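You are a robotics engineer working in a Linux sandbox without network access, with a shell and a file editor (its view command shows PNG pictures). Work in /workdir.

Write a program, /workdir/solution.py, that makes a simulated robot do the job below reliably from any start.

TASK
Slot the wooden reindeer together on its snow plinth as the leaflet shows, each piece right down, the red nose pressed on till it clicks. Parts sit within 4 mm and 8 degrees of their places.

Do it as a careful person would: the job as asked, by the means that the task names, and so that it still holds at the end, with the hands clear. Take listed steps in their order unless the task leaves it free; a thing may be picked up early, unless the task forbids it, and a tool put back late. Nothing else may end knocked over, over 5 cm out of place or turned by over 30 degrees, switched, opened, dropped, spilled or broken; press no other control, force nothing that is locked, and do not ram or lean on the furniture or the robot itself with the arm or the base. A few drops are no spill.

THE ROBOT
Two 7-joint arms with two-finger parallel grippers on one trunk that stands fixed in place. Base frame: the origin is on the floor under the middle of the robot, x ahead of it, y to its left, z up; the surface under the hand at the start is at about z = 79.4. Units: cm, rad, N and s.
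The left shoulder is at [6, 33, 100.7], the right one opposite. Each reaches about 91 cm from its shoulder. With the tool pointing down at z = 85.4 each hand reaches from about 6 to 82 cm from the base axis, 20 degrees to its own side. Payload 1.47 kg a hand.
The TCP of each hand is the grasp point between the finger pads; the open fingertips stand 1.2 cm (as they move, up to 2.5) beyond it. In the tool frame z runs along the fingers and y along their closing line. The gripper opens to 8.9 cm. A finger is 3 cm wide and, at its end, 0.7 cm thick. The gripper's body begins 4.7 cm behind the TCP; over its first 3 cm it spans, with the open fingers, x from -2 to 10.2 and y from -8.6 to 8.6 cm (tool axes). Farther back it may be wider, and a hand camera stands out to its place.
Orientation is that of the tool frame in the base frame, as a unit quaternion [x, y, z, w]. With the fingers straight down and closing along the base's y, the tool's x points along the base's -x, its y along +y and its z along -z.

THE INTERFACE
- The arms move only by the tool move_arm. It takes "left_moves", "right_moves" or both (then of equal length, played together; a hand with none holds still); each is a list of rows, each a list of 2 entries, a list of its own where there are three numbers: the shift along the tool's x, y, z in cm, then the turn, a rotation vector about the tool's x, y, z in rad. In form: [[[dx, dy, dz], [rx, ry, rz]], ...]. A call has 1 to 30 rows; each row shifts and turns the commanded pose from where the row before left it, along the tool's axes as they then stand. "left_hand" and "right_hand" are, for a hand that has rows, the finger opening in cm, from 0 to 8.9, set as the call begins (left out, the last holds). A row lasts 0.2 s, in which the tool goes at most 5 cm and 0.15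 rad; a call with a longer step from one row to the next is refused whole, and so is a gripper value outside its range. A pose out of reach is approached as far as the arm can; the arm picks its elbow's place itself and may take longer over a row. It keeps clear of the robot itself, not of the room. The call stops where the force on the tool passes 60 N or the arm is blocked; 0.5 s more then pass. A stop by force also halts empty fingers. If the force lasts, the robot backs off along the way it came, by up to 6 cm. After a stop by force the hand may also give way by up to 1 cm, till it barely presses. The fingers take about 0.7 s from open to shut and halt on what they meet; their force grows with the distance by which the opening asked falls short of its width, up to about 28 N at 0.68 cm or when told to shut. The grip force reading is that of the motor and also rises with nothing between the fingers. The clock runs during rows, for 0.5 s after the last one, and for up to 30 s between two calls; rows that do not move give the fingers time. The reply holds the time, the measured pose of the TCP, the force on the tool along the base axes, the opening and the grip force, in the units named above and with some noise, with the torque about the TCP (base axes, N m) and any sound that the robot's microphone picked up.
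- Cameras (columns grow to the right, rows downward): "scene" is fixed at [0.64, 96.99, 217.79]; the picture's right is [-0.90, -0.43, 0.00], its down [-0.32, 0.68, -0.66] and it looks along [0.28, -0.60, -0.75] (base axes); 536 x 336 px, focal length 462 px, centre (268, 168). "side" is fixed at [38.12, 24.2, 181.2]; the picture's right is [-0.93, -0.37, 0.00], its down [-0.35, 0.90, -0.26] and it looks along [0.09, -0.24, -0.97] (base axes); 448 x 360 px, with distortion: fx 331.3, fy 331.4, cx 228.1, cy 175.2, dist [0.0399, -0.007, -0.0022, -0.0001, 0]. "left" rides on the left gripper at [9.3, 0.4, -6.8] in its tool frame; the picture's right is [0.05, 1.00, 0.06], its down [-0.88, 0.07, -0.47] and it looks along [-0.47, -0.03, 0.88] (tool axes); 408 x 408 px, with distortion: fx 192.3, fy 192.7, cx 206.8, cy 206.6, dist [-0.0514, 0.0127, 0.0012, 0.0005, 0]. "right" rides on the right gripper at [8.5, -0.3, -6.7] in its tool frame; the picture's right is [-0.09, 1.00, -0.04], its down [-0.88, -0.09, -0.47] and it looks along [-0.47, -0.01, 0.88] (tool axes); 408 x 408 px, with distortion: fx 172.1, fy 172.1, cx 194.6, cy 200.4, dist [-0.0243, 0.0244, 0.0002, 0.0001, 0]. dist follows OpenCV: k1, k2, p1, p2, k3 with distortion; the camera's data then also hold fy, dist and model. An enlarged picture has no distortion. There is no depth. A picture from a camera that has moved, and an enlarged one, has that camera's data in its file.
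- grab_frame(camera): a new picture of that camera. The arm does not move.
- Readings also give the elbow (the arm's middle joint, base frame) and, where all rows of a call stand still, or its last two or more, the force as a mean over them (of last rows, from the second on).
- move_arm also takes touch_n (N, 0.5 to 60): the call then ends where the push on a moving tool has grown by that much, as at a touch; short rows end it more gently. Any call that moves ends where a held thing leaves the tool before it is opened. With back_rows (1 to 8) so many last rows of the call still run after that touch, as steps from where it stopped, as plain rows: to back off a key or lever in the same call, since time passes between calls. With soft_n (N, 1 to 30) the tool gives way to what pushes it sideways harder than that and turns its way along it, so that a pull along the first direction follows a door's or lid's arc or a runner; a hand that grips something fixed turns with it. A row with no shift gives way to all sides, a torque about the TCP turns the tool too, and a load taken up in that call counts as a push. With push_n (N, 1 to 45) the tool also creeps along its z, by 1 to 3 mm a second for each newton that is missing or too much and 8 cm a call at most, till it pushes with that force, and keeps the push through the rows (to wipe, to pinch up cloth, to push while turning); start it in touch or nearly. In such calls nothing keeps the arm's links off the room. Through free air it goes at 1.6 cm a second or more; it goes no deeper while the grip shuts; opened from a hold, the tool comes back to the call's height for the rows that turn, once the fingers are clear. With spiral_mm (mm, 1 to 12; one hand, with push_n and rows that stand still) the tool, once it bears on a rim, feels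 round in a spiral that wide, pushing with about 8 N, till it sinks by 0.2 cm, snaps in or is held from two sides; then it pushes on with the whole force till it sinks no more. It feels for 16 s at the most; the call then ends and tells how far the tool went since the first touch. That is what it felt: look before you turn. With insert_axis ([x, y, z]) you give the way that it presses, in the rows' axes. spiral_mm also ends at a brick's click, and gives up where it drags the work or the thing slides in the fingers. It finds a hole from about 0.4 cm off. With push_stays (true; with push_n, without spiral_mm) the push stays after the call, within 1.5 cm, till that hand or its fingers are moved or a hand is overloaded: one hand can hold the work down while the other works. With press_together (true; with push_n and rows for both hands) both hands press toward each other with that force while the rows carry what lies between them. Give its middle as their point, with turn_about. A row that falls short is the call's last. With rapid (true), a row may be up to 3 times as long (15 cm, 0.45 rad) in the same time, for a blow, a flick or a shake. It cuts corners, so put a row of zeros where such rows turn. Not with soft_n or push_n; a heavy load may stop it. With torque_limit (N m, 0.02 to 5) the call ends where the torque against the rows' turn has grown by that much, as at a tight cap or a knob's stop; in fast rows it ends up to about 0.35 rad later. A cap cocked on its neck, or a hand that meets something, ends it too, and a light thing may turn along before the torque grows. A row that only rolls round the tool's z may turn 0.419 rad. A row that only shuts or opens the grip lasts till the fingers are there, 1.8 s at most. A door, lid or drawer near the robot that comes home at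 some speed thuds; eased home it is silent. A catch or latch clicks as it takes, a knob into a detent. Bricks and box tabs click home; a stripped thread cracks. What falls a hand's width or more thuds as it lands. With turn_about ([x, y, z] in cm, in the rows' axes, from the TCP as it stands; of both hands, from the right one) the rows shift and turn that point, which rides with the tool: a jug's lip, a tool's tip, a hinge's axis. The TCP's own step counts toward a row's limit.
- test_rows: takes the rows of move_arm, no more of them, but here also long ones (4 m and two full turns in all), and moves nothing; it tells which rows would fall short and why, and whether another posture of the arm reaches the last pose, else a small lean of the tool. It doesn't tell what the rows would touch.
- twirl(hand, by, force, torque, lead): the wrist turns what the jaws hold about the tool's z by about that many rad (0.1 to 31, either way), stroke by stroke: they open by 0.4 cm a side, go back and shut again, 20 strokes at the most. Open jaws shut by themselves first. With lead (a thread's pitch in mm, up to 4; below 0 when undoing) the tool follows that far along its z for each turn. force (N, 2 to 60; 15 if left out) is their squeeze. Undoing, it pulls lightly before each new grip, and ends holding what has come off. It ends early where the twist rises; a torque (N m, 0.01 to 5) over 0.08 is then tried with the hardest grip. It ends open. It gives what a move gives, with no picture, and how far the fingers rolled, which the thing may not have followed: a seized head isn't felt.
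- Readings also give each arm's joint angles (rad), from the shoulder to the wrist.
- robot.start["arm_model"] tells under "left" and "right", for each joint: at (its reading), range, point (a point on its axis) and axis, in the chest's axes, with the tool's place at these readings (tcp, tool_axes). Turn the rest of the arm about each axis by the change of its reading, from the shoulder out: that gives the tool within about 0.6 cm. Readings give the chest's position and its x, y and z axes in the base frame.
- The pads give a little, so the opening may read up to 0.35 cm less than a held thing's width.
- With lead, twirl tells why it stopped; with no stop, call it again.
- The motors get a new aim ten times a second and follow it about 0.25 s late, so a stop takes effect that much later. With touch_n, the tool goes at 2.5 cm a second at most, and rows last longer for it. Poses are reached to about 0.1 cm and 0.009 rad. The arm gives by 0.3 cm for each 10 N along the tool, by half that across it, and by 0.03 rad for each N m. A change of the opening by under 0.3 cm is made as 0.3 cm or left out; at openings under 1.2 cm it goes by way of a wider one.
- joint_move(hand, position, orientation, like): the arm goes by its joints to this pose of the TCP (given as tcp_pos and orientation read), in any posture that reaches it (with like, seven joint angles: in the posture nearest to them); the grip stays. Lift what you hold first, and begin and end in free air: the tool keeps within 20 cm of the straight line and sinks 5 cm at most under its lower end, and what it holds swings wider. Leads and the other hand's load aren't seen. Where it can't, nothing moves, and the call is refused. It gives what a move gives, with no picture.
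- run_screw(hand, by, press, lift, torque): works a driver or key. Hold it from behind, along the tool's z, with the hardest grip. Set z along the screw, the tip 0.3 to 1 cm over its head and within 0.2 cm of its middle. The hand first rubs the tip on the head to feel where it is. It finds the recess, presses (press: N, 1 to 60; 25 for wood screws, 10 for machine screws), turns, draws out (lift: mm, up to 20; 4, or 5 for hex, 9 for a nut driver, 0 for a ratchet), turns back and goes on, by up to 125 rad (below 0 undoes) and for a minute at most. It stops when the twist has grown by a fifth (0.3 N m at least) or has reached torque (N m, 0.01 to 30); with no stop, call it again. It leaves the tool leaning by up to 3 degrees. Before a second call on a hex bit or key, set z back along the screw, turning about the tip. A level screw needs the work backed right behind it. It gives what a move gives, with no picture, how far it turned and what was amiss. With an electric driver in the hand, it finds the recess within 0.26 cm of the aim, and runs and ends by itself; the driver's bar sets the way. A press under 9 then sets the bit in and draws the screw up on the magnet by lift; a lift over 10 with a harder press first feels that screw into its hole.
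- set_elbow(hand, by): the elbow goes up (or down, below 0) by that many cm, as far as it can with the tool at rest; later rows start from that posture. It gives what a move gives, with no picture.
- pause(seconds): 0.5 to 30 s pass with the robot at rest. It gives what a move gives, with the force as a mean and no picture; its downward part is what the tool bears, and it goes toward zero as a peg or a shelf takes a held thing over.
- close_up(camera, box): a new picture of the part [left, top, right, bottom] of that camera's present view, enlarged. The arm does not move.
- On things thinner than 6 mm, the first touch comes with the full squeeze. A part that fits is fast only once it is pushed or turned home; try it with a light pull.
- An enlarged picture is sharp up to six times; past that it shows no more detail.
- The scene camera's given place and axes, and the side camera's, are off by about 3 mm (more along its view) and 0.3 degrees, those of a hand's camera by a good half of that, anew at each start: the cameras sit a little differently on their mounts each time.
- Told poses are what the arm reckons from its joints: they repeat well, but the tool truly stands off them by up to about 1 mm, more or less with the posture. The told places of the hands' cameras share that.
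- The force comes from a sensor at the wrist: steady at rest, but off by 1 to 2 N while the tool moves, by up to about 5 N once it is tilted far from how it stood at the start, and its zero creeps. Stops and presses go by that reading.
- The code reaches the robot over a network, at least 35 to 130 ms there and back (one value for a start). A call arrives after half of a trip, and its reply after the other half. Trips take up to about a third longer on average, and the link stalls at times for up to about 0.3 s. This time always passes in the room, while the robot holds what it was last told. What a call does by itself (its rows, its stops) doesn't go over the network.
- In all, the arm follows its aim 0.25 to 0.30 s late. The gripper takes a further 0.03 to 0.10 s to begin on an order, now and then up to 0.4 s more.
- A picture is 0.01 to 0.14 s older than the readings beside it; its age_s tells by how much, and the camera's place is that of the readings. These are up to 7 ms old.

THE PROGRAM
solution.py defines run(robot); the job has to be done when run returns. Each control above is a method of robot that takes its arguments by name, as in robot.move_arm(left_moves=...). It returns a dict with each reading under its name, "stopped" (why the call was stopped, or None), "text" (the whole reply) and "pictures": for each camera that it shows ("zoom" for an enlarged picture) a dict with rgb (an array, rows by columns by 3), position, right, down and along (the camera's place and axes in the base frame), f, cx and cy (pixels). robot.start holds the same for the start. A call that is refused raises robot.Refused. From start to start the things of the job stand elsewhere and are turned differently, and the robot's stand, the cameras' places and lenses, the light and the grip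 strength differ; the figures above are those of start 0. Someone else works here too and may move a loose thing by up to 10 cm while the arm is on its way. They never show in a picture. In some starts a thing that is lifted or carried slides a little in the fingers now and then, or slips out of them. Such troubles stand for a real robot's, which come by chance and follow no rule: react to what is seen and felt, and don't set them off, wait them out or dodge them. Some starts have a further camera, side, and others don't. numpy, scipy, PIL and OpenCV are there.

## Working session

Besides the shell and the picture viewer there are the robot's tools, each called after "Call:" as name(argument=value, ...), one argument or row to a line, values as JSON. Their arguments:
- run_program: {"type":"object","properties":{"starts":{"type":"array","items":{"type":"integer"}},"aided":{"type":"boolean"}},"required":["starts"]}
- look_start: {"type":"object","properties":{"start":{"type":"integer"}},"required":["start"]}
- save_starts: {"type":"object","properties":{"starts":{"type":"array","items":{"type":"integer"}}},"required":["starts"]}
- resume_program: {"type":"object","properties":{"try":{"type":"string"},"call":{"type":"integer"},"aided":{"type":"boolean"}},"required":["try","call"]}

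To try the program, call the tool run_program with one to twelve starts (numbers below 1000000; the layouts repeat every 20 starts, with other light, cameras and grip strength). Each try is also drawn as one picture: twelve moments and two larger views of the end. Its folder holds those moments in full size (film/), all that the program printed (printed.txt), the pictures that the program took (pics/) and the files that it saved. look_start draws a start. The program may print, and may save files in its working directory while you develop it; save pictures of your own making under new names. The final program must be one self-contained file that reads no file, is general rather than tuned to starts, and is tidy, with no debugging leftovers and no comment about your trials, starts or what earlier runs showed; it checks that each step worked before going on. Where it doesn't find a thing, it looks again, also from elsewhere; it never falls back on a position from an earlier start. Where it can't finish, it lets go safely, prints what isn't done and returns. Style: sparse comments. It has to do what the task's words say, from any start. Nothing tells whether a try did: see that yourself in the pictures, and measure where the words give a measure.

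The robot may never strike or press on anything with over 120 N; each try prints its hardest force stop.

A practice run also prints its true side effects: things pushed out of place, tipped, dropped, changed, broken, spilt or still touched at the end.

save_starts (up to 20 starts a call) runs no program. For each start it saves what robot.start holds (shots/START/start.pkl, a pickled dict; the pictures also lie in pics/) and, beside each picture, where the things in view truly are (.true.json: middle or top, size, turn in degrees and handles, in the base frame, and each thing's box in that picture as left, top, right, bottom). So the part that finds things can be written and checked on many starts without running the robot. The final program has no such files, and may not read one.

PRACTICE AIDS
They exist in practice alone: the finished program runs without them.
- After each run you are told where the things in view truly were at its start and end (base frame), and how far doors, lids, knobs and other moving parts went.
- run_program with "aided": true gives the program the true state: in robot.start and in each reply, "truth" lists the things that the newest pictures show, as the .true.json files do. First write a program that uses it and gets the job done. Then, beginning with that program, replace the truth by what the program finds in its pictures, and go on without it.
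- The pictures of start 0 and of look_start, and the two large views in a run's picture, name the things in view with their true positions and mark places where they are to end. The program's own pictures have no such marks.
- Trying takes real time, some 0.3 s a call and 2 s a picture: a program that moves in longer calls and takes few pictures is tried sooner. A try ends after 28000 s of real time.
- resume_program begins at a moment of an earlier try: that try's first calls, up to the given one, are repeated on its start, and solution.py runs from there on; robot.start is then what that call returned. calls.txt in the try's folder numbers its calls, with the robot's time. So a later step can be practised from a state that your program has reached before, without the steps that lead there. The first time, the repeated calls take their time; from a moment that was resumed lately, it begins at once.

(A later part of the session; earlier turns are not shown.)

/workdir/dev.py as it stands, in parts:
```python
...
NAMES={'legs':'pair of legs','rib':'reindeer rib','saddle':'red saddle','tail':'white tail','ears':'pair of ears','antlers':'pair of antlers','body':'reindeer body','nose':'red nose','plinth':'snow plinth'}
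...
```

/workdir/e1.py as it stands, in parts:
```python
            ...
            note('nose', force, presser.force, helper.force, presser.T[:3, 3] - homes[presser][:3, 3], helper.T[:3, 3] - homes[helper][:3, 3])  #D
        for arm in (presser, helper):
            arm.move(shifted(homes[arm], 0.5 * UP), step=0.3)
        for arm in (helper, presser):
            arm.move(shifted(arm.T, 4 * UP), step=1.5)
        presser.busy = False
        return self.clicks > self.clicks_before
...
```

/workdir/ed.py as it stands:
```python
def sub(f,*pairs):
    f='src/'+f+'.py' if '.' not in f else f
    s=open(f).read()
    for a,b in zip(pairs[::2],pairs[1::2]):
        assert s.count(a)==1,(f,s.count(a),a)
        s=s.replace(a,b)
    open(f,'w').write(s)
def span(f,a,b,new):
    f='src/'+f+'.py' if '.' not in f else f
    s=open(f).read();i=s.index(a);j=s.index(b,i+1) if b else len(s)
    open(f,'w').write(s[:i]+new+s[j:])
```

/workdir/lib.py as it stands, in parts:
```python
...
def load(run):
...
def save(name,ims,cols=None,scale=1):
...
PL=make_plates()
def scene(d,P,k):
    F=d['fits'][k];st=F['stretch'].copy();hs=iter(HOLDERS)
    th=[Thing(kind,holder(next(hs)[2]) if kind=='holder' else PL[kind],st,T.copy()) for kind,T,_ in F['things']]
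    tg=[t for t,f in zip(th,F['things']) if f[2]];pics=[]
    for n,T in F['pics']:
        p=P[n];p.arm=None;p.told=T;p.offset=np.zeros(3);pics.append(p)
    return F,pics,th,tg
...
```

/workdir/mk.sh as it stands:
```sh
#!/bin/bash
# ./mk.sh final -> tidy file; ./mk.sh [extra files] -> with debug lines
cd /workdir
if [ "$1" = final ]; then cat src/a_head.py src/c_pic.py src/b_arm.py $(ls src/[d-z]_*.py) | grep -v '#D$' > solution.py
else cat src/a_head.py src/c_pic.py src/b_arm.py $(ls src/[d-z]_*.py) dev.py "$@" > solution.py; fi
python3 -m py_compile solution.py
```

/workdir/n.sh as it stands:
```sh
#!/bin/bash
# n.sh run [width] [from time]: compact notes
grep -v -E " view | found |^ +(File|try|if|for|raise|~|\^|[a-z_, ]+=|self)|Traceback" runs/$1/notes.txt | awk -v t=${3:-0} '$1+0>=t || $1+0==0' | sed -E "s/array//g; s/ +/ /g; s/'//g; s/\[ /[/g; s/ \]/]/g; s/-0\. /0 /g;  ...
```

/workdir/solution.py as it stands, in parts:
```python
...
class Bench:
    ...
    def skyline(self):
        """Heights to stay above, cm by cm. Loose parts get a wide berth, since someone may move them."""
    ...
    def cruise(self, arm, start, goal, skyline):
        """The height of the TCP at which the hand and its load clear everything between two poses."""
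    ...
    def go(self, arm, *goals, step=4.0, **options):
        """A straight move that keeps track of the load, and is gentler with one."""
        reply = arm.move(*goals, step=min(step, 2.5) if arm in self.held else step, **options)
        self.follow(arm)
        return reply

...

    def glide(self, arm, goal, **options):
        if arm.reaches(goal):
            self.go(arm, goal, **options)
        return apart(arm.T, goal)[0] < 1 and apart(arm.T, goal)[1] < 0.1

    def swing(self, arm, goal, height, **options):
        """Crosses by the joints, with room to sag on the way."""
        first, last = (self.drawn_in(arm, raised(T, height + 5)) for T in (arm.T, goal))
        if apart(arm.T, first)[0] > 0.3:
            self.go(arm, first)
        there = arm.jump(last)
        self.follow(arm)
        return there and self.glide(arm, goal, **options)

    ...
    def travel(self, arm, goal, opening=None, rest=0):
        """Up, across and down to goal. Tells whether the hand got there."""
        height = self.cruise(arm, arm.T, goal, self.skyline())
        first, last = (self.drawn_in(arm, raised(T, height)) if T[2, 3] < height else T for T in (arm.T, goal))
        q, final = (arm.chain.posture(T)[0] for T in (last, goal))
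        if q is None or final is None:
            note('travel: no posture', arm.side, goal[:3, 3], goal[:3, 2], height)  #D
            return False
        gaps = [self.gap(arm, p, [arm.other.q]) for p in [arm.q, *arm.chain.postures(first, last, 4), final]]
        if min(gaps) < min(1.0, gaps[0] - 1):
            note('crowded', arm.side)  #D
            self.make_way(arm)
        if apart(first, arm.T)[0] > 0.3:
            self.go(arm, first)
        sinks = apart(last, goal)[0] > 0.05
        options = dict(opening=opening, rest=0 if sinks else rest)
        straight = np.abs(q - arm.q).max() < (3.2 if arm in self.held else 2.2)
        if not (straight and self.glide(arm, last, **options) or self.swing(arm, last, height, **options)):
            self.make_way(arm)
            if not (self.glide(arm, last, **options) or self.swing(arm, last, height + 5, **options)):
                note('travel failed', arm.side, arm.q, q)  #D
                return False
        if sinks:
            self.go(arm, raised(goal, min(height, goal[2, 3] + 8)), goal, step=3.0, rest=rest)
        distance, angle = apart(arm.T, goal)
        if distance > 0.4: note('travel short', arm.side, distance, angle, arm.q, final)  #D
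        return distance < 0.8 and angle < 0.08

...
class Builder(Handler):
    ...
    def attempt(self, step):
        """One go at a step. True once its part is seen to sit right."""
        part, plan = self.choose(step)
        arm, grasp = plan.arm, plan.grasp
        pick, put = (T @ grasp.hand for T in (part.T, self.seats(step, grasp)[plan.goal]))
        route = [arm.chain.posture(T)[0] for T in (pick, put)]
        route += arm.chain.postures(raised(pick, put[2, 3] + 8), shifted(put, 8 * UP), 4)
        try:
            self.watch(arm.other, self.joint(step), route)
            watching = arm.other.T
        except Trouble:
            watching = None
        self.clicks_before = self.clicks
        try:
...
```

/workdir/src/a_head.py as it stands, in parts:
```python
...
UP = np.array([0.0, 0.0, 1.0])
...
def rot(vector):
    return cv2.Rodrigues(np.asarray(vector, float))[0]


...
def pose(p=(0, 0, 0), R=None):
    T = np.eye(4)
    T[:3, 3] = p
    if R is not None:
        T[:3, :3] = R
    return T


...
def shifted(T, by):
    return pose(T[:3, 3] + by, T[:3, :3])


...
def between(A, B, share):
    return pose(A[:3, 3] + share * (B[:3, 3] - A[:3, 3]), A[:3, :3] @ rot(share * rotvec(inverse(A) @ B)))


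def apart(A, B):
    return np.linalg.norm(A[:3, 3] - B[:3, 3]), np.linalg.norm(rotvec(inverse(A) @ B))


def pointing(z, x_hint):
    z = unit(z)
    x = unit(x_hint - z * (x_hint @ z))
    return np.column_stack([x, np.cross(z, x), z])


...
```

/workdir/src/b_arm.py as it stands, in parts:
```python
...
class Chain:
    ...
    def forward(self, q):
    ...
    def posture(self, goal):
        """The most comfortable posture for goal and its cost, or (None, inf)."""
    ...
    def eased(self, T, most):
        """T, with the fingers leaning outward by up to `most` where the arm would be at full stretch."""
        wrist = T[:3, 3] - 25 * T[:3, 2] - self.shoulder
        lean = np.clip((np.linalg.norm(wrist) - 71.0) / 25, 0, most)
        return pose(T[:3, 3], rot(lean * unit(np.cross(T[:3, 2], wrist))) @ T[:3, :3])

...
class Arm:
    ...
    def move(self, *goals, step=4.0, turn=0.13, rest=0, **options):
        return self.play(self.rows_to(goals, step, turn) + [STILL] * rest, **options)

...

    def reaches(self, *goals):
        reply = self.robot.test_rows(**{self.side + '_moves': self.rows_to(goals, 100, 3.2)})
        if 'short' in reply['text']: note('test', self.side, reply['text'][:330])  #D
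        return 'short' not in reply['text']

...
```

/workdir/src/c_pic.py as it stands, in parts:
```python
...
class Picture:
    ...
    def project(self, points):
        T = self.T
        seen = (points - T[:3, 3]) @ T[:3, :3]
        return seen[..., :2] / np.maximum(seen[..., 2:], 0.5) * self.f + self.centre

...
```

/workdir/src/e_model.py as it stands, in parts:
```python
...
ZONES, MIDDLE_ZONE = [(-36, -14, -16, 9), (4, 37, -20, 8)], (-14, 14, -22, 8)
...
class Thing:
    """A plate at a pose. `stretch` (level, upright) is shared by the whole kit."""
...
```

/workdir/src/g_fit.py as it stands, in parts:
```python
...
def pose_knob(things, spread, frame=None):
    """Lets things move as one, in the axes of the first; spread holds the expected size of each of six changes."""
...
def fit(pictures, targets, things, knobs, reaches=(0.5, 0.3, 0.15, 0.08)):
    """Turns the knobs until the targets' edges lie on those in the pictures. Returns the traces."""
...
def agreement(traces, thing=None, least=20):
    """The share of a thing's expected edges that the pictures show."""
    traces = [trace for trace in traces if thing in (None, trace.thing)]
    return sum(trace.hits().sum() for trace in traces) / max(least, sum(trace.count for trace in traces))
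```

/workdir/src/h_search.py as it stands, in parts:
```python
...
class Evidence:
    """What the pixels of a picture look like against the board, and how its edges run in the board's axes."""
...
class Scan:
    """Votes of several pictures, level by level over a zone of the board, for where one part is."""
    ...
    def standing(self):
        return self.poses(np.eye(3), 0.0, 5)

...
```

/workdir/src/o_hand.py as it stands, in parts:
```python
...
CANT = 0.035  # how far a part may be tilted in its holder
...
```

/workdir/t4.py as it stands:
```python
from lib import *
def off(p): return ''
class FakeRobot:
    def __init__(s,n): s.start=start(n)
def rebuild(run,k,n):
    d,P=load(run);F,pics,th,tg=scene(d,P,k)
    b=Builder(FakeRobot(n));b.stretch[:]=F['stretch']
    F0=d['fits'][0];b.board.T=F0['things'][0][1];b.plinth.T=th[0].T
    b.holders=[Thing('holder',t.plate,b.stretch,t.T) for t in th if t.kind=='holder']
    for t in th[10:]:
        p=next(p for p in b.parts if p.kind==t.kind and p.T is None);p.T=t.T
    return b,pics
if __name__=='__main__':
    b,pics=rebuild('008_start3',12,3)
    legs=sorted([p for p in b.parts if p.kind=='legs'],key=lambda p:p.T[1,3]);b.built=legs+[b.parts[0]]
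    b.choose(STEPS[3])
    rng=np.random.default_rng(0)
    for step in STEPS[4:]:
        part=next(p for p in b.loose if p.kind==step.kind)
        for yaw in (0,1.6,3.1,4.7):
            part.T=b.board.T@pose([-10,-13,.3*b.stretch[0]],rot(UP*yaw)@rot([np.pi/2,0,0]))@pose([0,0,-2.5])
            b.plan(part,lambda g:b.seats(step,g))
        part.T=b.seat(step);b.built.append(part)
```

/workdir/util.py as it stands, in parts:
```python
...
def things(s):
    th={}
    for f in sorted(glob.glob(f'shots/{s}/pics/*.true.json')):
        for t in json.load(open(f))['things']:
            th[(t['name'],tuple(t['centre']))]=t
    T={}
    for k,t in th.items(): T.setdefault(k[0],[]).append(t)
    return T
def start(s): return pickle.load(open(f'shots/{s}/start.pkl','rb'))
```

View /workdir/runs/030_start110/film.png

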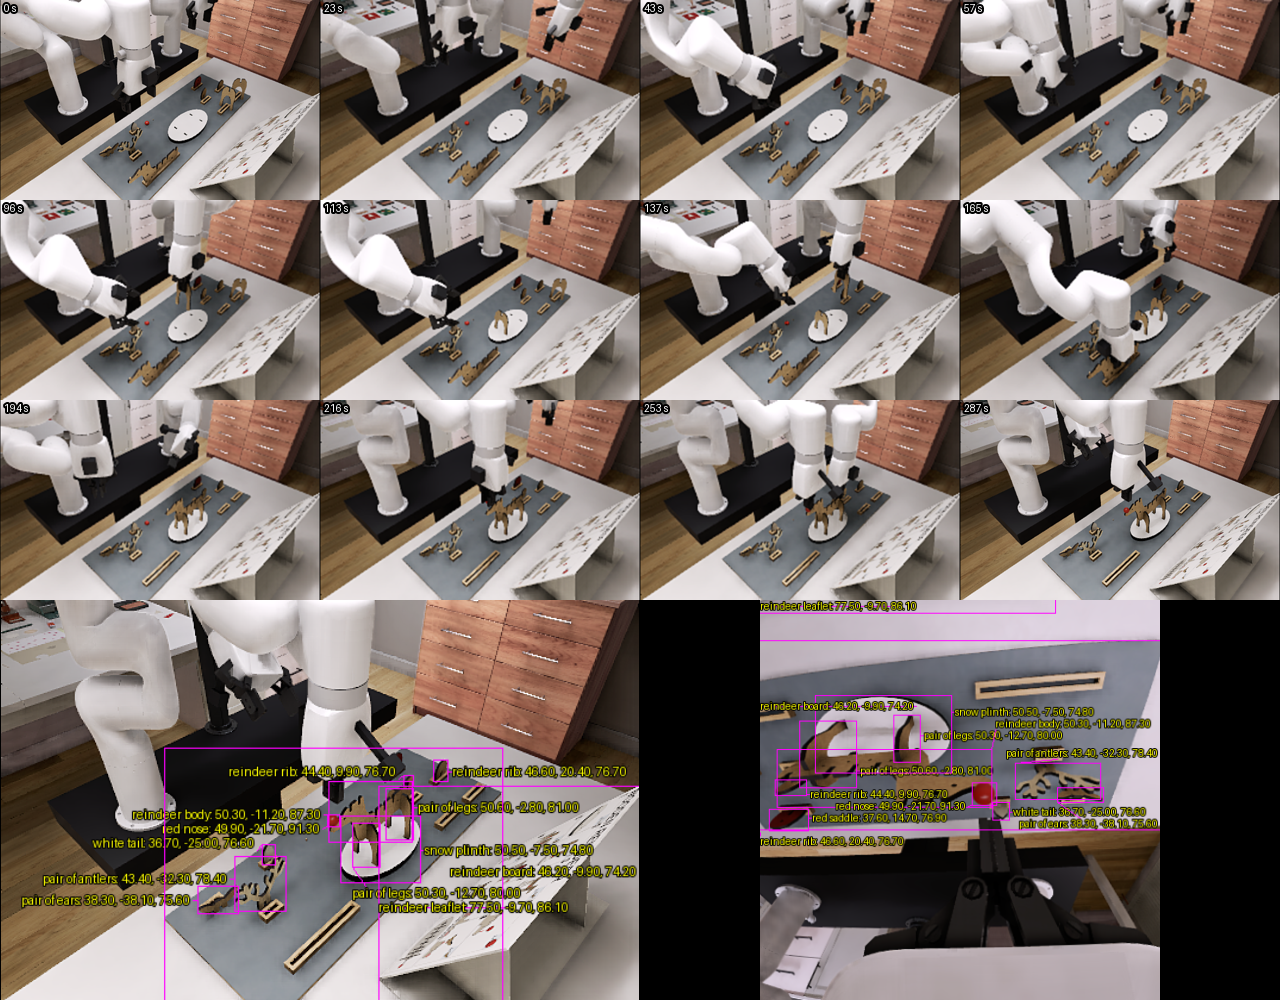

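```bash
cd /workdir && python3 - <<'E'
from ed import *
sub('p_build','''        for arm in (presser, helper):
            arm.move(shifted(homes[arm], 0.5 * UP), step=0.3)
        for arm in (helper, presser):
            arm.move(shifted(arm.T, 4 * UP), step=1.5)
''','''        for arm in (presser, helper):
            arm.move(shifted(arm.T, 5 * UP), step=0.4)
''',"route = [arm.chain.posture(T)[0] for T in (pick, put)]","route = [arm.chain.posture(arm.chain.eased(T, CANT))[0] for T in (pick, put)]")
span('m_bench','    def glide','    def swing','''    def glide(self, arm, goal, **options):
        goals = [arm.halfway(arm.T, goal), goal]
        if arm.reaches(*goals):
            self.go(arm, *goals, **options)
        return apart(arm.T, goal)[0] < 1 and apart(arm.T, goal)[1] < 0.1

''')
sub('b_arm','''    def reaches(self''','''    def halfway(self, start, goal):
        """The pose between two, turned the way round that the wrist can go."""
        middle, q = between(start, goal, 0.5), self.chain.posture(goal)[0]
        if q is not None and abs(q[6] - self.q[6]) > 1.5:
            facing = self.chain.forward((q + self.q) / 2)[0][:3, 0]
            middle[:3, :3] = pointing(start[:3, 2] + goal[:3, 2], facing)
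        return middle

    def reaches(self''')
sub('m_bench','''        height = self.cruise(arm, arm.T, goal, self.skyline())
''','''        skyline, middle = self.skyline(), arm.halfway(arm.T, goal)
        height = max(self.cruise(arm, arm.T, middle, skyline), self.cruise(arm, middle, goal, skyline))
''',"straight = np.abs(q - arm.q).max() < (3.2 if arm in self.held else 2.2)","straight = arm in self.held or np.abs(q - arm.q).max() < 2.2")
E
./mk.sh
```

```text
(no output)
```

Call:
run_program(
  starts=[100,102,108,109,111,12,0,117],
  aided=true,
)

```text
start 100: the program ran to its end; ended at 107 s after 59 calls; force stops 0; side effects: deer legs is still touched; picture: runs/031_start100/film.png
truly, at the start (base frame, cm): pair of legs middle [70.1, 26.9, 86.0], turned 29.0 degrees; pair of legs middle [68.8, 15.9, 86.0], turned 82.0 degrees; reindeer rib middle [58.4, 29.7, 83.1], turned -115.0 degrees; reindeer rib middle [58.9, 17.3, 83.1], turned 82.0 degrees; red saddle middle [49.9, 24.9, 83.4], turned 82.0 degrees; white tail middle [44.3, -18.8, 83.0], turned 92.0 degrees; pair of ears middle [40.6, -33.3, 82.0], turned 82.0 degrees; pair of antlers middle [51.4, -28.4, 85.0], turned 81.0 degrees; reindeer body middle [62.2, -30.3, 86.0], turned -98.0 degrees; red nose middle [43.0, -12.9, 81.1], turned -136.0 degrees; reindeer board middle [55.4, -3.5, 80.5], turned -98.0 degrees; snow plinth middle [60.3, -3.1, 81.1], turned -98.0 degrees
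truly, at the end (base frame, cm): pair of legs middle [70.1, 26.9, 86.0], turned 29.0 degrees; pair of legs middle [59.5, -8.6, 98.7], turned 172.0 degrees; reindeer rib middle [58.4, 29.7, 83.1], turned -115.0 degrees; reindeer rib middle [58.9, 17.3, 83.1], turned 82.0 degrees; red saddle middle [49.9, 24.9, 83.4], turned 82.0 degrees; white tail middle [44.3, -18.8, 83.0], turned 92.0 degrees; pair of ears middle [40.6, -33.3, 82.0], turned 82.0 degrees; pair of antlers middle [51.4, -28.4, 85.0], turned 81.0 degrees; reindeer body middle [62.2, -30.3, 86.0], turned -98.0 degrees; red nose middle [43.0, -12.9, 81.1], turned -136.0 degrees; snow plinth middle [60.3, -3.1, 81.1], turned -98.0 degrees; reindeer board middle [55.4, -3.5, 80.5], turned -98.0 degrees; reindeer leaflet middle [85.2, 4.5, 93.4], turned -101.0 degrees; brass candle cup middle [61.3, -52.3, 81.8], turned -105.0 degrees
<run_path>.Trouble: the left hand did not get to the place of the front legs

start 102: the program ran to its end; ended at 498 s after 316 calls; force stops 0; side effects: none; picture: runs/031_start102/film.png
truly, at the start (base frame, cm): pair of legs middle [72.4, 18.8, 74.2], turned 69.0 degrees; pair of legs middle [68.0, 9.9, 74.2], turned 154.0 degrees; reindeer rib middle [62.4, 22.6, 71.5], turned 75.0 degrees; reindeer rib middle [59.7, 12.1, 71.5], turned 75.0 degrees; red saddle middle [54.1, 19.0, 71.8], turned 80.0 degrees; white tail middle [42.2, -17.1, 71.4], turned 75.0 degrees; pair of ears middle [36.3, -29.3, 70.5], turned 75.0 degrees; pair of antlers middle [50.4, -26.0, 73.2], turned 77.0 degrees; reindeer body middle [57.8, -29.0, 74.2], turned -105.0 degrees; red nose middle [40.9, -7.3, 69.7], turned -27.0 degrees; snow plinth middle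 [58.8, -5.5, 69.7], turned -105.0 degrees; reindeer board middle [54.6, -5.3, 69.1], turned -105.0 degrees; reindeer leaflet middle [82.5, -3.1, 80.5], turned -104.0 degrees; brass candle cup middle [57.5, -53.4, 70.3], turned -126.0 degrees
truly, at the end (base frame, cm): pair of legs middle [60.1, -1.0, 74.8], turned -14.0 degrees; pair of legs middle [57.8, -10.1, 74.8], turned 166.0 degrees; reindeer rib middle [59.5, -3.3, 79.4], turned -15.0 degrees; reindeer rib middle [58.4, -7.8, 79.4], turned 166.0 degrees; red saddle middle [59.0, -5.6, 79.7], turned 166.0 degrees; white tail middle [42.2, -17.1, 71.4], turned 75.0 degrees; pair of ears middle [36.3, -29.3, 70.5], turned 75.0 degrees; pair of antlers middle [50.4, -26.0, 73.2], turned 77.0 degrees; reindeer body middle [58.3, -8.1, 81.8], turned -104.0 degrees; red nose middle [55.9, -17.4, 86.7], turned -17.0 degrees; reindeer board middle [54.6, -5.3, 69.1], turned -105.0 degrees; snow plinth middle [58.9, -5.5, 69.7], turned -104.0 degrees; brass candle cup middle [57.5, -53.4, 70.3], turned -126.0 degrees; reindeer leaflet middle [82.5, -3.1, 80.5], turned -104.0 degrees; brass candle cup middle [64.3, -55.7, 70.3], turned -95.0 degrees
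<run_path>.Trouble: the tail was not found

start 108: the program ran to its end; ended at 633 s after 385 calls; force stops 0; side effects: none; picture: runs/031_start108/film.png
truly, at the start (base frame, cm): pair of legs middle [67.0, 29.2, 90.4], turned -158.0 degrees; pair of legs middle [66.4, 15.2, 90.4], turned -36.0 degrees; reindeer rib middle [54.3, 27.9, 87.4], turned 95.0 degrees; reindeer rib middle [56.8, 15.2, 87.4], turned 90.0 degrees; red saddle middle [47.2, 21.4, 87.7], turned 90.0 degrees; white tail middle [45.9, -21.1, 87.3], turned 90.0 degrees; pair of ears middle [43.9, -37.0, 86.2], turned 90.0 degrees; pair of antlers middle [55.4, -29.3, 89.3], turned 90.0 degrees; reindeer body middle [66.0, -29.8, 90.4], turned -90.0 degrees; red nose middle [43.0, -7.0, 85.3], turned 129.0 degrees; reindeer board middle [56.1, -5.0, 84.7], turned -90.0 degrees; snow plinth middle [60.7, -4.0, 85.3], turned -90.0 degrees
truly, at the end (base frame, cm): pair of legs middle [60.9, 1.2, 91.0], turned 179.0 degrees; pair of legs middle [60.7, -9.3, 91.0], turned -1.0 degrees; reindeer rib middle [60.8, -1.5, 96.4], turned 179.0 degrees; reindeer rib middle [60.8, -6.7, 96.4], turned 179.0 degrees; red saddle middle [60.8, -4.1, 96.7], turned 179.0 degrees; white tail middle [60.9, 3.2, 98.4], turned 179.0 degrees; pair of ears middle [60.7, -11.3, 104.2], turned -1.0 degrees; pair of antlers middle [60.7, -13.6, 107.1], turned -1.0 degrees; reindeer body middle [60.8, -7.1, 99.0], turned -91.0 degrees; red nose middle [60.6, -17.8, 104.6], turned 128.0 degrees
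done

start 109: the program ran to its end; ended at 582 s after 362 calls; force stops 0; side effects: none; picture: runs/031_start109/film.png
truly, at the start (base frame, cm): pair of legs middle [61.2, 32.5, 85.7], turned 105.0 degrees; pair of legs middle [65.3, 23.5, 85.7], turned -15.0 degrees; reindeer rib middle [51.3, 30.8, 82.7], turned 95.0 degrees; reindeer rib middle [56.4, 19.3, 82.7], turned 104.0 degrees; red saddle middle [46.7, 22.7, 83.0], turned 103.0 degrees; white tail middle [54.6, -20.4, 82.6], turned 104.0 degrees; pair of ears middle [59.4, -33.3, 81.6], turned 110.0 degrees; pair of antlers middle [66.4, -26.3, 84.6], turned 102.0 degrees; reindeer body middle [77.3, -24.0, 85.7], turned -76.0 degrees; red nose middle [53.3, -14.5, 80.7], turned -75.0 degrees; reindeer board middle [60.9, -1.4, 80.0], turned -76.0 degrees; snow plinth middle [65.3, 0.7, 80.7], turned -76.0 degrees
truly, at the end (base frame, cm): pair of legs middle [64.1, 6.1, 86.3], turned -166.0 degrees; pair of legs middle [66.7, -4.6, 86.3], turned 14.0 degrees; reindeer rib middle [64.7, 3.4, 91.6], turned 14.0 degrees; reindeer rib middle [66.0, -2.0, 91.6], turned -166.0 degrees; red saddle middle [65.4, 0.7, 91.9], turned -166.0 degrees; white tail middle [63.5, 8.2, 93.6], turned -167.0 degrees; pair of ears middle [67.2, -6.6, 99.3], turned -166.0 degrees; pair of antlers middle [67.8, -8.9, 102.1], turned -166.0 degrees; reindeer body middle [66.1, -2.3, 94.1], turned -76.0 degrees; red nose middle [68.8, -13.2, 99.6], turned 33.0 degrees
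done

start 111: the program ran to its end; ended at 488 s after 321 calls; force stops 0; side effects: none; picture: runs/031_start111/film.png
truly, at the start (base frame, cm): pair of legs middle [49.7, 26.4, 80.4], turned 163.0 degrees; pair of legs middle [51.9, 13.3, 80.4], turned -138.0 degrees; reindeer rib middle [41.9, 23.4, 77.7], turned 97.0 degrees; reindeer rib middle [45.1, 11.5, 77.7], turned 105.0 degrees; red saddle middle [32.4, 18.0, 78.0], turned 103.0 degrees; white tail middle [38.0, -20.1, 77.6], turned 97.0 degrees; pair of ears middle [40.6, -30.3, 76.7], turned 105.0 degrees; pair of antlers middle [45.9, -27.6, 79.4], turned 97.0 degrees; reindeer body middle [54.5, -24.0, 80.3], turned -86.0 degrees; red nose middle [34.8, -15.4, 75.9], turned 178.0 degrees; reindeer board middle [45.0, -4.9, 75.3], turned -83.0 degrees; snow plinth middle [48.9, -3.5, 75.9], turned -83.0 degrees
truly, at the end (base frame, cm): pair of legs middle [48.4, 1.0, 80.9], turned -173.0 degrees; pair of legs middle [49.7, -8.1, 80.9], turned -173.0 degrees; reindeer rib middle [48.7, -1.3, 85.5], turned 8.0 degrees; reindeer rib middle [49.4, -5.8, 85.5], turned -172.0 degrees; red saddle middle [49.1, -3.5, 85.8], turned -172.0 degrees; white tail middle [38.0, -20.1, 77.6], turned 97.0 degrees; pair of ears middle [40.6, -30.3, 76.7], turned 105.0 degrees; pair of antlers middle [45.9, -27.6, 79.4], turned 97.0 degrees; reindeer body middle [49.4, -6.1, 87.8], turned -82.0 degrees; red nose middle [50.7, -15.4, 92.6], turned -174.0 degrees; reindeer board middle [45.1, -4.9, 75.3], turned -83.0 degrees; snow plinth middle [49.0, -3.6, 75.9], turned -82.0 degrees; reindeer leaflet middle [77.2, -2.5, 86.7], turned -95.0 degrees
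<run_path>.Trouble: no grasp was found for the tail

start 12: the program ran to its end; ended at 87 s after 53 calls; force stops 0; side effects: deer legs is still touched; picture: runs/031_start12/film.png
truly, at the start (base frame, cm): pair of legs middle [58.2, 13.1, 86.5], turned -167.0 degrees; pair of legs middle [57.2, 3.6, 86.5], turned 21.0 degrees; reindeer rib middle [49.4, 16.1, 83.5], turned 81.0 degrees; reindeer rib middle [45.0, 4.8, 83.5], turned 75.0 degrees; red saddle middle [37.0, 11.4, 83.8], turned 71.0 degrees; white tail middle [29.0, -30.3, 83.4], turned 86.0 degrees; pair of ears middle [31.0, -42.9, 82.4], turned 76.0 degrees; pair of antlers middle [37.2, -38.8, 85.4], turned 91.0 degrees; reindeer body middle [50.0, -41.6, 86.4], turned -99.0 degrees; red nose middle [26.3, -33.7, 81.5], turned -22.0 degrees; reindeer board middle [43.9, -15.7, 80.9], turned -99.0 degrees; snow plinth middle [48.5, -15.5, 81.5], turned -99.0 degrees; reindeer leaflet middle [79.3, -11.1, 93.7], turned -93.0 degrees
truly, at the end (base frame, cm): pair of legs middle [58.2, 13.1, 86.5], turned -167.0 degrees; pair of legs middle [47.6, -20.7, 98.2], turned -9.0 degrees; reindeer rib middle [49.4, 16.1, 83.5], turned 81.0 degrees; reindeer rib middle [45.0, 4.8, 83.5], turned 75.0 degrees; red saddle middle [37.0, 11.4, 83.8], turned 71.0 degrees; white tail middle [29.0, -30.3, 83.4], turned 86.0 degrees; pair of ears middle [31.0, -42.9, 82.4], turned 76.0 degrees; pair of antlers middle [37.2, -38.8, 85.4], turned 91.0 degrees; reindeer body middle [50.0, -41.6, 86.4], turned -99.0 degrees; red nose middle [26.3, -33.7, 81.5], turned -22.0 degrees; snow plinth middle [48.5, -15.5, 81.5], turned -99.0 degrees; reindeer board middle [43.9, -15.7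, 80.9], turned -99.0 degrees; reindeer leaflet middle [79.3, -11.1, 93.7], turned -93.0 degrees
<run_path>.Trouble: the left hand did not get to the place of the front legs

start 0: the program ran to its end; ended at 100 s after 54 calls; force stops 0; side effects: deer legs is still touched; picture: runs/031_start0/film.png
truly, at the start (base frame, cm): pair of legs middle [70.1, 26.9, 86.0], turned 29.0 degrees; pair of legs middle [68.8, 15.9, 86.0], turned 82.0 degrees; reindeer rib middle [58.4, 29.7, 83.1], turned -115.0 degrees; reindeer rib middle [58.9, 17.3, 83.1], turned 82.0 degrees; red saddle middle [49.9, 24.9, 83.4], turned 82.0 degrees; white tail middle [44.3, -18.8, 83.0], turned 92.0 degrees; pair of ears middle [40.6, -33.3, 82.0], turned 82.0 degrees; pair of antlers middle [51.4, -28.4, 85.0], turned 81.0 degrees; reindeer body middle [62.2, -30.3, 86.0], turned -98.0 degrees; red nose middle [43.0, -12.9, 81.1], turned -136.0 degrees; reindeer board middle [55.4, -3.5, 80.5], turned -98.0 degrees; snow plinth middle [60.3, -3.1, 81.1], turned -98.0 degrees
truly, at the end (base frame, cm): pair of legs middle [70.1, 26.9, 86.0], turned 29.0 degrees; pair of legs middle [59.6, -8.8, 98.9], turned 172.0 degrees; reindeer rib middle [58.4, 29.7, 83.1], turned -115.0 degrees; reindeer rib middle [58.9, 17.3, 83.1], turned 82.0 degrees; red saddle middle [49.9, 24.9, 83.4], turned 82.0 degrees; white tail middle [44.3, -18.8, 83.0], turned 92.0 degrees; pair of ears middle [40.6, -33.3, 82.0], turned 82.0 degrees; pair of antlers middle [51.4, -28.4, 85.0], turned 81.0 degrees; reindeer body middle [62.2, -30.3, 86.0], turned -98.0 degrees; red nose middle [43.0, -12.9, 81.1], turned -136.0 degrees; snow plinth middle [60.3, -3.1, 81.1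], turned -98.0 degrees; reindeer board middle [55.4, -3.5, 80.5], turned -98.0 degrees; reindeer leaflet middle [85.2, 4.5, 93.4], turned -101.0 degrees; brass candle cup middle [61.3, -52.3, 81.8], turned -105.0 degrees
<run_path>.Trouble: the left hand did not get to the place of the front legs

start 117: the program ran to its end; ended at 573 s after 352 calls; force stops 0; side effects: none; picture: runs/031_start117/film.png
truly, at the start (base frame, cm): pair of legs middle [80.0, 32.5, 85.4], turned 12.0 degrees; pair of legs middle [78.0, 22.5, 85.4], turned 163.0 degrees; reindeer rib middle [70.3, 35.4, 82.3], turned 76.0 degrees; reindeer rib middle [67.3, 23.3, 82.3], turned 76.0 degrees; red saddle middle [59.3, 31.7, 82.6], turned 76.0 degrees; white tail middle [48.1, -10.3, 82.2], turned 76.0 degrees; pair of ears middle [43.2, -23.3, 81.1], turned 86.0 degrees; pair of antlers middle [55.7, -20.7, 84.3], turned 76.0 degrees; reindeer body middle [68.5, -22.9, 85.3], turned -105.0 degrees; red nose middle [50.6, -2.9, 80.2], turned -159.0 degrees; reindeer board middle [62.0, 3.3, 79.6], turned -104.0 degrees; snow plinth middle [66.8, 3.3, 80.2], turned -104.0 degrees
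truly, at the end (base frame, cm): pair of legs middle [68.2, 8.4, 86.0], turned -14.0 degrees; pair of legs middle [65.7, -2.0, 86.0], turned 166.0 degrees; reindeer rib middle [67.6, 5.8, 91.3], turned -14.0 degrees; reindeer rib middle [66.3, 0.6, 91.3], turned 166.0 degrees; red saddle middle [66.9, 3.2, 91.6], turned -14.0 degrees; white tail middle [68.7, 10.4, 93.3], turned 166.0 degrees; pair of ears middle [65.2, -4.0, 99.1], turned 167.0 degrees; pair of antlers middle [64.7, -6.3, 102.0], turned 167.0 degrees; reindeer body middle [66.2, 0.2, 93.9], turned -104.0 degrees; red nose middle [63.7, -10.4, 99.5], turned -150.0 degrees; brass candle cup middle [61.5, -50.5, 80.9], turned -84.0 degrees; brass candle cup middle [61.1, -61.5, 80.9], turned -64.0 degrees
done
```

View /workdir/runs/031_start108/film.png

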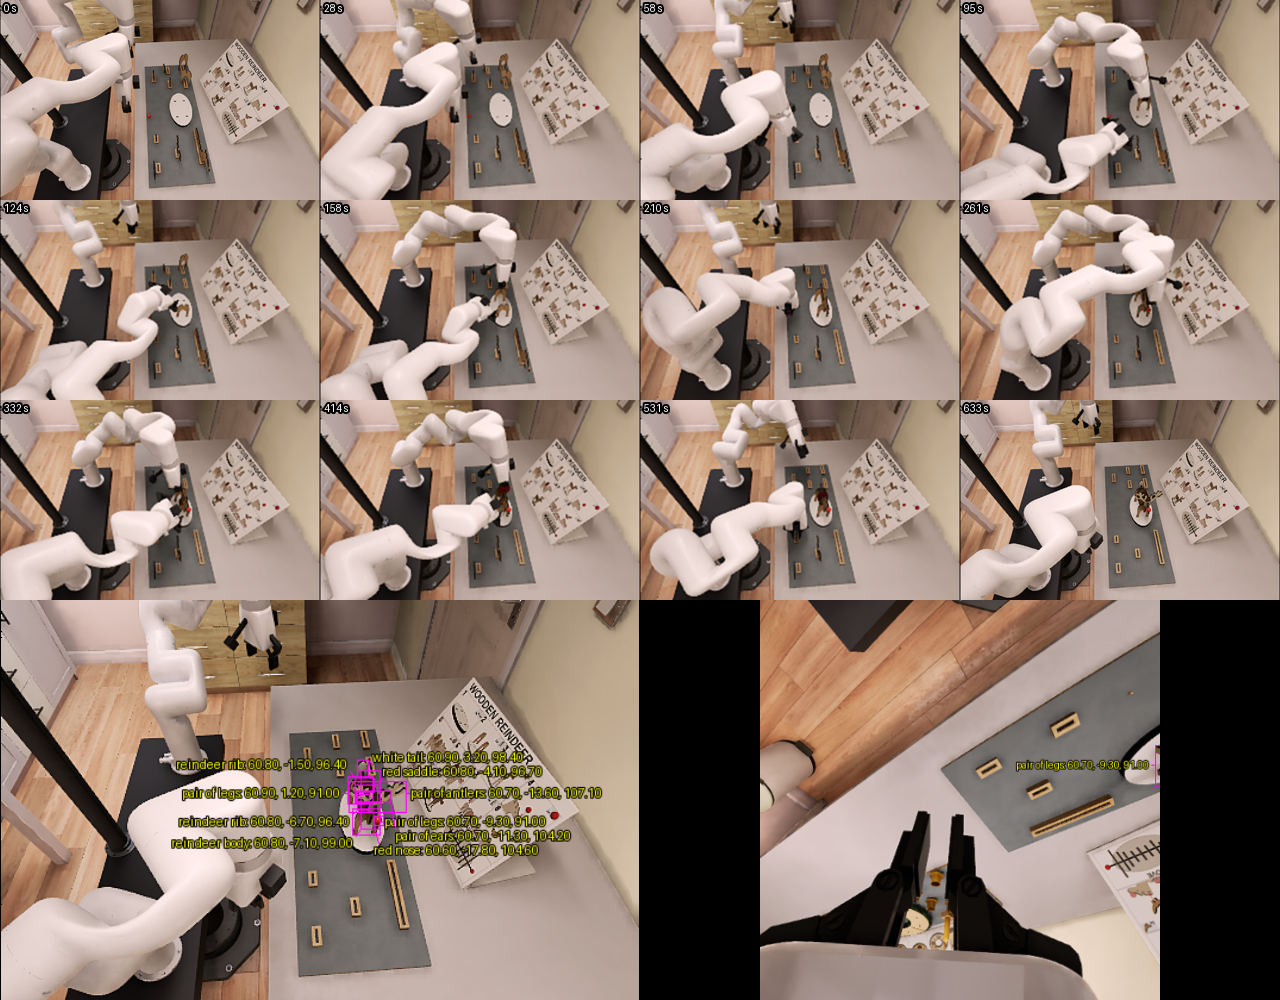

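```bash
cd /workdir && for s in 100 12; do ./n.sh 031_start$s 300 | grep -v '^ *$' | tail -4; done; for s in 108 109 117 102 111; do echo == $s; ./n.sh 031_start$s 200 | grep -E "survey|SEATED|down|PLAN|search|FOUND|test|refused|travel|snap" | cut -d' ' -f3- | tr '\n' ';' ; echo; done
```

```text
 88.7 confirm legs #1 .83 [118] [.04 .03 -.02 -.02 -.02 .14]
 93.5 grip .62 .63 [.2 .1 .4] [-.07 .04 -.04]
 106.8 travel short left 8.73 .04 [.51 1.07 1.01 .33 -.9 1.84 -2.48] [.38 .89 .6 .9 -.46 1.46 -2.44]
<run_path>.Trouble: the left hand did not get to the place of the front legs
 75.2 confirm legs #1 .86 [132] [.06 .05 -.01 .11 .11 .16]
 79.9 grip .6 .61 [. -.2 -.2] [-.05 -.06 -.08]
 87.4 travel short left 9.21 .06 [.73 1.06 1.13 .38 -1. 1.84 -2.21] [.64 .89 .59 .88 -.45 1.47 -2.21]
<run_path>.Trouble: the left hand did not get to the place of the front legs
== 108
survey #0 [101.32 101.71] [body .91 legs .93 legs .94 antlers .89 saddle .91 rib .93 rib .89 ears .91 tail .63] [[-.17 -.18 -.29] [.21 .13 .14]];down [.09 .04 .];SEATED front legs .03 .08 .19;down [.02 .02 .];SEATED hind legs .1 .06 1.08;down [.06 .01 .];SEATED body .01 .01 .43;down [.02 .27 .];! right move_arm [-1. -1.2 16.2] heard: snap;SEATED nose .02 .06 .0;down [.1 0 .01];SEATED front rib .02 .0 .81;down [.08 .02 .01];SEATED hind rib .01 .02 .91;down [.08 -.02 .01];SEATED saddle .07 -.02 1.36;search tail [-42.43 -18.43 -18.22 5.78] #34;search tail [-36 -14 -16 9] #37;FOUND tail .95 [17.43 -14.61 2.79] y [-.03 1. -.] z [-.01 0 1.] true [.02 -.18 -.05] 0;search tail [-14 14 -22 8] #40;down [.06 -.14 .];SEATED tail .04 -.08 1.08;down [.07 .04 .01];SEATED ears .03 .0 .38;down [.05 -.01 .01];SEATED antlers .03 .01 .29;
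== 109
survey #0 [105.94 99.96] [body .94 legs .96 legs .92 antlers .91 saddle .85 rib .92 rib .91 ears .87 tail .92] [[-.03 .06 -.01] [.08 .03 -.09]];down [.11 .23 .01];SEATED front legs .01 .04 .2;down [. .03 .];SEATED hind legs .03 .05 .53;down [.07 -.07 .];SEATED body .03 .03 .22;down [.04 .16 .];! right move_arm [-1. -.6 22.5] heard: snap;SEATED nose .03 .05 .0;down [.11 -.03 .01];SEATED front rib .06 .03 .73;down [.11 -.07 .01];SEATED hind rib .02 -.0 .44;down [.06 -.06 .01];SEATED saddle .02 -.01 .67;down [.11 -.15 .01];SEATED tail .04 -.11 .69;down [.15 0 .01];SEATED ears .03 .01 .71;down [.05 -.09 .01];SEATED antlers .0 -.01 .47;
== 117
survey #0 [103.6 101.74] [body .89 legs .95 legs .91 antlers .87 saddle .86 rib .96 rib .93 ears .9 tail .94] [[-.14 -.25 .21] [.11 .02 -.06]];test right right hand would fall short: row 1 2 row 1: joint 7 at its end 1 is at the shoulder; short by 1.6 cm and 2.147 rad; another posture of the arm reaches the last pose;test right right hand would fall short: row 1 2 row 1: joint 7 at its end 1 is at the shoulder; short by 1.6 cm and 2.147 rad; another posture of the arm reaches the last pose;down [.11 .01 .01];SEATED front legs .05 .07 .29;down [.07 .11 .01];SEATED hind legs .04 .08 .27;down [.1 .01 .01];SEATED body .04 -.03 .87;down [.06 .21 .];! right move_arm [-.3 -.9 8.2] heard: snap;SEATED nose .07 .08 .0;down [.07 .03 .01];SEATED front rib .0 -.05 .79;down [.16 -.05 .01];SEATED hind rib .02 -.01 1.28;down [.1 -.01 .01];SEATED saddle .07 -.06 1.18;down [.03 -.14 .01];SEATED tail .05 -.1 1.3;down [.08 .06 .01];SEATED ears .04 .03 .56;down [.1 -.05 .01];SEATED antlers .06 .06 .64;
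== 102
survey #0 [90.61 89.22] [body .91 legs .94 legs .91 antlers .9 saddle .85 rib .91 rib .89 ears .92] [[-.25 -.01 .17] [.12 .15 .06]];down [.13 1.12 .01];down [.04 0 .];SEATED front legs .05 .06 .36;down [.07 1.16 .];down [.04 1.11 .];down [.05 .06 .01];SEATED hind legs .02 .08 .36;down [.07 .07 .];SEATED body .01 .05 .14;down [.06 .19 .];! right move_arm [-1.5 -2. 13.8] heard: snap;SEATED nose .02 .04 .0;down [.1 -.04 .01];SEATED front rib .04 .0 1.09;down [.1 -.08 .01];SEATED hind rib .02 -.01 1.06;down [.06 0 .];SEATED saddle .02 -.01 .65;search tail [-14 14 -22 8] #38;test left left hand would fall short: row 2 row 2: joint 3 7 at its end 1 is at the shoulder; short by 6.0 cm and .087 rad; another posture of the arm reaches the last pose;search tail [-36 -14 -16 9] #41;search tail [4 37 -20 8] #44;
== 111
survey #0 [88.79 87.86] [body .91 legs .95 legs .9 antlers .87 saddle .8 rib .9 rib .88 ears .88] [[-.16 -.06 .04] [.07 .08 -.]];down [.09 1.12 .];down [.1 .03 .01];SEATED front legs .04 .07 .32;down [.04 .03 .01];SEATED hind legs .05 .04 .46;down [.07 .04 .];SEATED body .03 .04 .2;down [.07 .26 .];! right move_arm [-1.1 -.4 40.2] heard: snap;SEATED nose .03 .02 .0;down [.11 -.06 .01];SEATED front rib .02 .02 .88;test right right hand would fall short: row 1 2 row 1: joint 3 7 at its end 1 is at the shoulder; short by 1.1 cm and 2.199 rad; another posture of the arm reaches the last pose;test right right hand would fall short: row 1 2 row 1: joint 3 7 at its end 1 is at the shoulder; short by 1.0 cm and 2.199 rad; another posture of the arm reaches the last pose;test right right hand would fall short: row 1 2 row 1: joint 3 7 at its end 1 is at the shoulder; short by 3.0 cm and 2.374 rad; another posture of the arm reaches the last pose;travel failed right [-2.26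 .8 2.51 2.63 .56 .61 2.7] [-1.48 .1 1.32 2.4 -1.93 -.94 -1.38];test right right hand would fall short: row 1 2 row 1: joint 1 7 at its end 1 is at the shoulder; short by 2.1 cm and 2.723 rad; another posture of the arm reaches the last pose;test right right hand would fall short: row 1 2 row 1: joint 1 7 at its end 1 is at the shoulder; short by 2.1 cm and 2.723 rad; another posture of the arm reaches the last pose;down [.15 -.05 .];SEATED hind rib .03 -.01 .76;down [.04 -.04 .01];SEATED saddle .03 -.01 .46;FOUND tail .7 [14.97 -12.47 2.24] y [.27 -.96 -.12] z [-.31 .03 -.95] true [.38 .19 -.17] 0;search tail [-14 14 -22 8] #34;NO PLAN tail [316 231 150 0] 1.82;
```

```bash
cd /workdir && cat > t8.py <<'E'
from t4 import *
ims=[]
for run in ('031_start102','031_start111','031_start108','031_start100'):
    d,P=load(run);F,pics,th,tg=scene(d,P,0)
    T=th[0].T@pose(np.array([17,-14.5,0])*F['stretch'][0]);t=Thing('tail',PL['tail'],F['stretch'],T)
    for p in pics[-3:]:
        c=p.project(t.middle);r=int(6*p.f/np.linalg.norm(t.middle-p.T[:3,3]))
        im=cv2.getRectSubPix(p.rgb,(2*r,2*r),tuple(c));ims.append(cv2.resize(im,(200,200),interpolation=cv2.INTER_CUBIC))
save('v/a.png',ims,6)
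E
python3 t8.py
```

```text
(no output)
```

View /workdir/v/a.png

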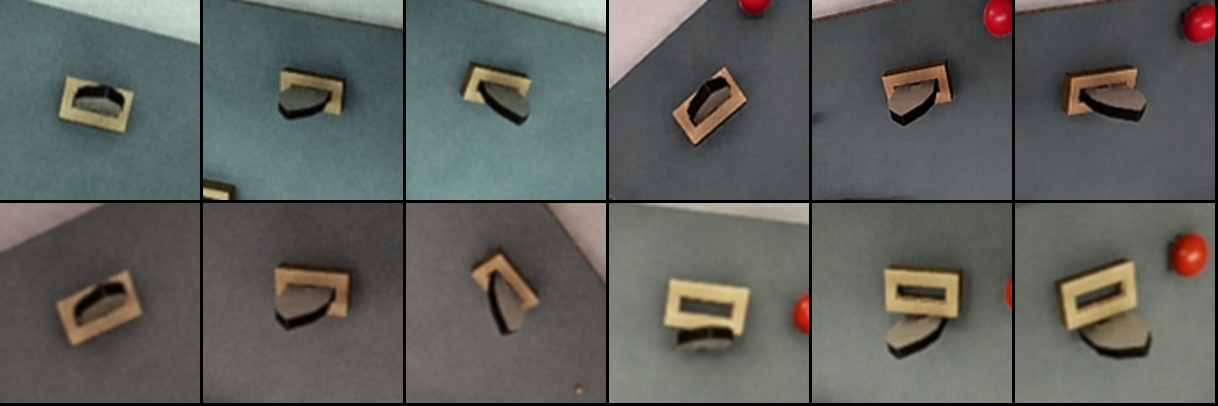

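```bash
cd /workdir && cat > t9.py <<'E'
from t4 import *
import re
def truepose(b,n,kind):
    t=things(n%20)[NAMES[kind]][0];return pose([*t['centre'][:2],b.level],rot(UP*np.radians(t['yaw'])))
for run in sorted(glob.glob('runs/030_*')):
    run=run[5:];n=int(run.split('start')[1])
    b,pics=rebuild(run,0,n%20);pics=pics[-3:]
    part=b.parts[8];had=part.T is not None;T0=truepose(b,n,'tail');part.T=None
    ev=[Evidence(p,b.board) for p in pics]
    scan=Scan(part,ev,b.things([part]),b.board,np.add(ZONES[1],[-6,6,-6,6]))
    c=scan.standing()
    def e(T): return (round(float(apart(T,T0)[0]),1),int(np.degrees(np.arcsin(abs(T[:3,0]@T0[:3,1])))))
    out=[]
    for T in [T0,c[0][1]]:
        part.T=T
        tr=fit(pics,[part],b.things(),[pose_knob([part],[0.5, 0.5, 0.1, 0.03, 0.01, 0.1],pose(part.middle))],(.5,.45,.3,.15,.08))
        out+=[e(part.T),round(float(agreement(tr,least=len(part.plate.points))),2),[(t.count,round(float(agreement([t])),2)) for t in tr]]
    print(n,had,[(round(float(s),2),*e(T)) for s,T in c[:3]],*out,len(part.plate.points))
E
python3 t9.py
```

```text
100 False [(0.78, 0.1, 5), (0.62, 0.1, 25), (0.61, 24.4, 9)] (0.1, 0) 0.9 [(59, 0.92), (70, 0.89), (81, 0.9)] (0.1, 0) 0.91 [(64, 0.94), (71, 0.89), (82, 0.91)] 104
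101 False [(0.28, 19.1, 0), (0.27, 17.7, 0), (0.25, 16.3, 0)] (0.0, 1) 0.91 [(50, 0.9), (58, 0.93), (62, 0.89)] (19.1, 0) 0.21 [(94, 0.11), (103, 0.3)] 104
102 False [(0.26, 12.1, 0), (0.25, 17.4, 0), (0.24, 12.1, 0)] (0.1, 0) 0.93 [(51, 0.96), (63, 0.92), (66, 0.92)] (12.1, 0) 0.37 [(87, 0.24), (39, 0.46), (63, 0.48)] 104
103 False [(0.24, 15.2, 0), (0.23, 13.0, 0), (0.23, 12.2, 0)] (0.1, 0) 0.96 [(51, 0.92), (60, 0.97), (65, 0.98)] (15.3, 1) 0.36 [(7, 0.1), (25, 0.48), (46, 0.5)] 104
104 False [(0.35, 24.7, 0), (0.33, 26.0, 0), (0.3, 23.3, 0)] (0.1, 0) 0.93 [(53, 0.94), (59, 0.93), (65, 0.92)] (24.7, 0) 0.25 [(65, 0.03), (66, 0.47)] 104
105 True [(0.69, 0.2, 0), (0.69, 12.9, 0), (0.65, 12.1, 0)] (0.1, 0) 0.93 [(53, 0.94), (60, 0.93), (65, 0.91)] (0.0, 0) 0.92 [(48, 0.92), (60, 0.92), (65, 0.94)] 104
106 False [(0.2, 18.1, 6), (0.19, 15.4, 6), (0.18, 19.0, 26)] (0.1, 0) 0.9 [(62, 0.97), (84, 0.92), (95, 0.83)] (18.0, 6) 0.22 [(88, 0.12), (99, 0.31)] 104
107 False [(0.24, 22.2, 20), (0.24, 15.8, 20), (0.24, 20.9, 20)] (0.1, 1) 0.91 [(65, 0.94), (82, 0.91), (97, 0.88)] (22.9, 19) 0.11 [(51, 0.22), (36, 0.0)] 104
108 True [(0.63, 0.1, 0), (0.51, 0.3, 19), (0.49, 0.3, 20)] (0.0, 0) 0.91 [(46, 0.96), (58, 0.91), (67, 0.88)] (0.0, 0) 0.91 [(47, 0.94), (62, 0.92), (64, 0.89)] 104
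109 True [(0.63, 0.1, 0), (0.49, 0.3, 20), (0.49, 0.2, 19)] (0.1, 0) 0.92 [(52, 0.9), (58, 0.97), (62, 0.9)] (0.1, 0) 0.92 [(52, 0.9), (57, 0.95), (61, 0.9)] 104
110 False [(0.33, 18.7, 0), (0.28, 17.2, 10), (0.27, 15.7, 5)] (0.1, 0) 0.96 [(51, 0.96), (62, 0.95), (66, 0.95)] (19.2, 2) 0.25 [(27, 0.26), (111, 0.24)] 104
111 False [(0.32, 15.1, 4), (0.31, 16.9, 5), (0.31, 17.4, 19)] (0.1, 0) 0.92 [(54, 0.89), (62, 0.94), (64, 0.92)] (15.2, 5) 0.2 [(86, 0.14), (101, 0.26)] 104
```

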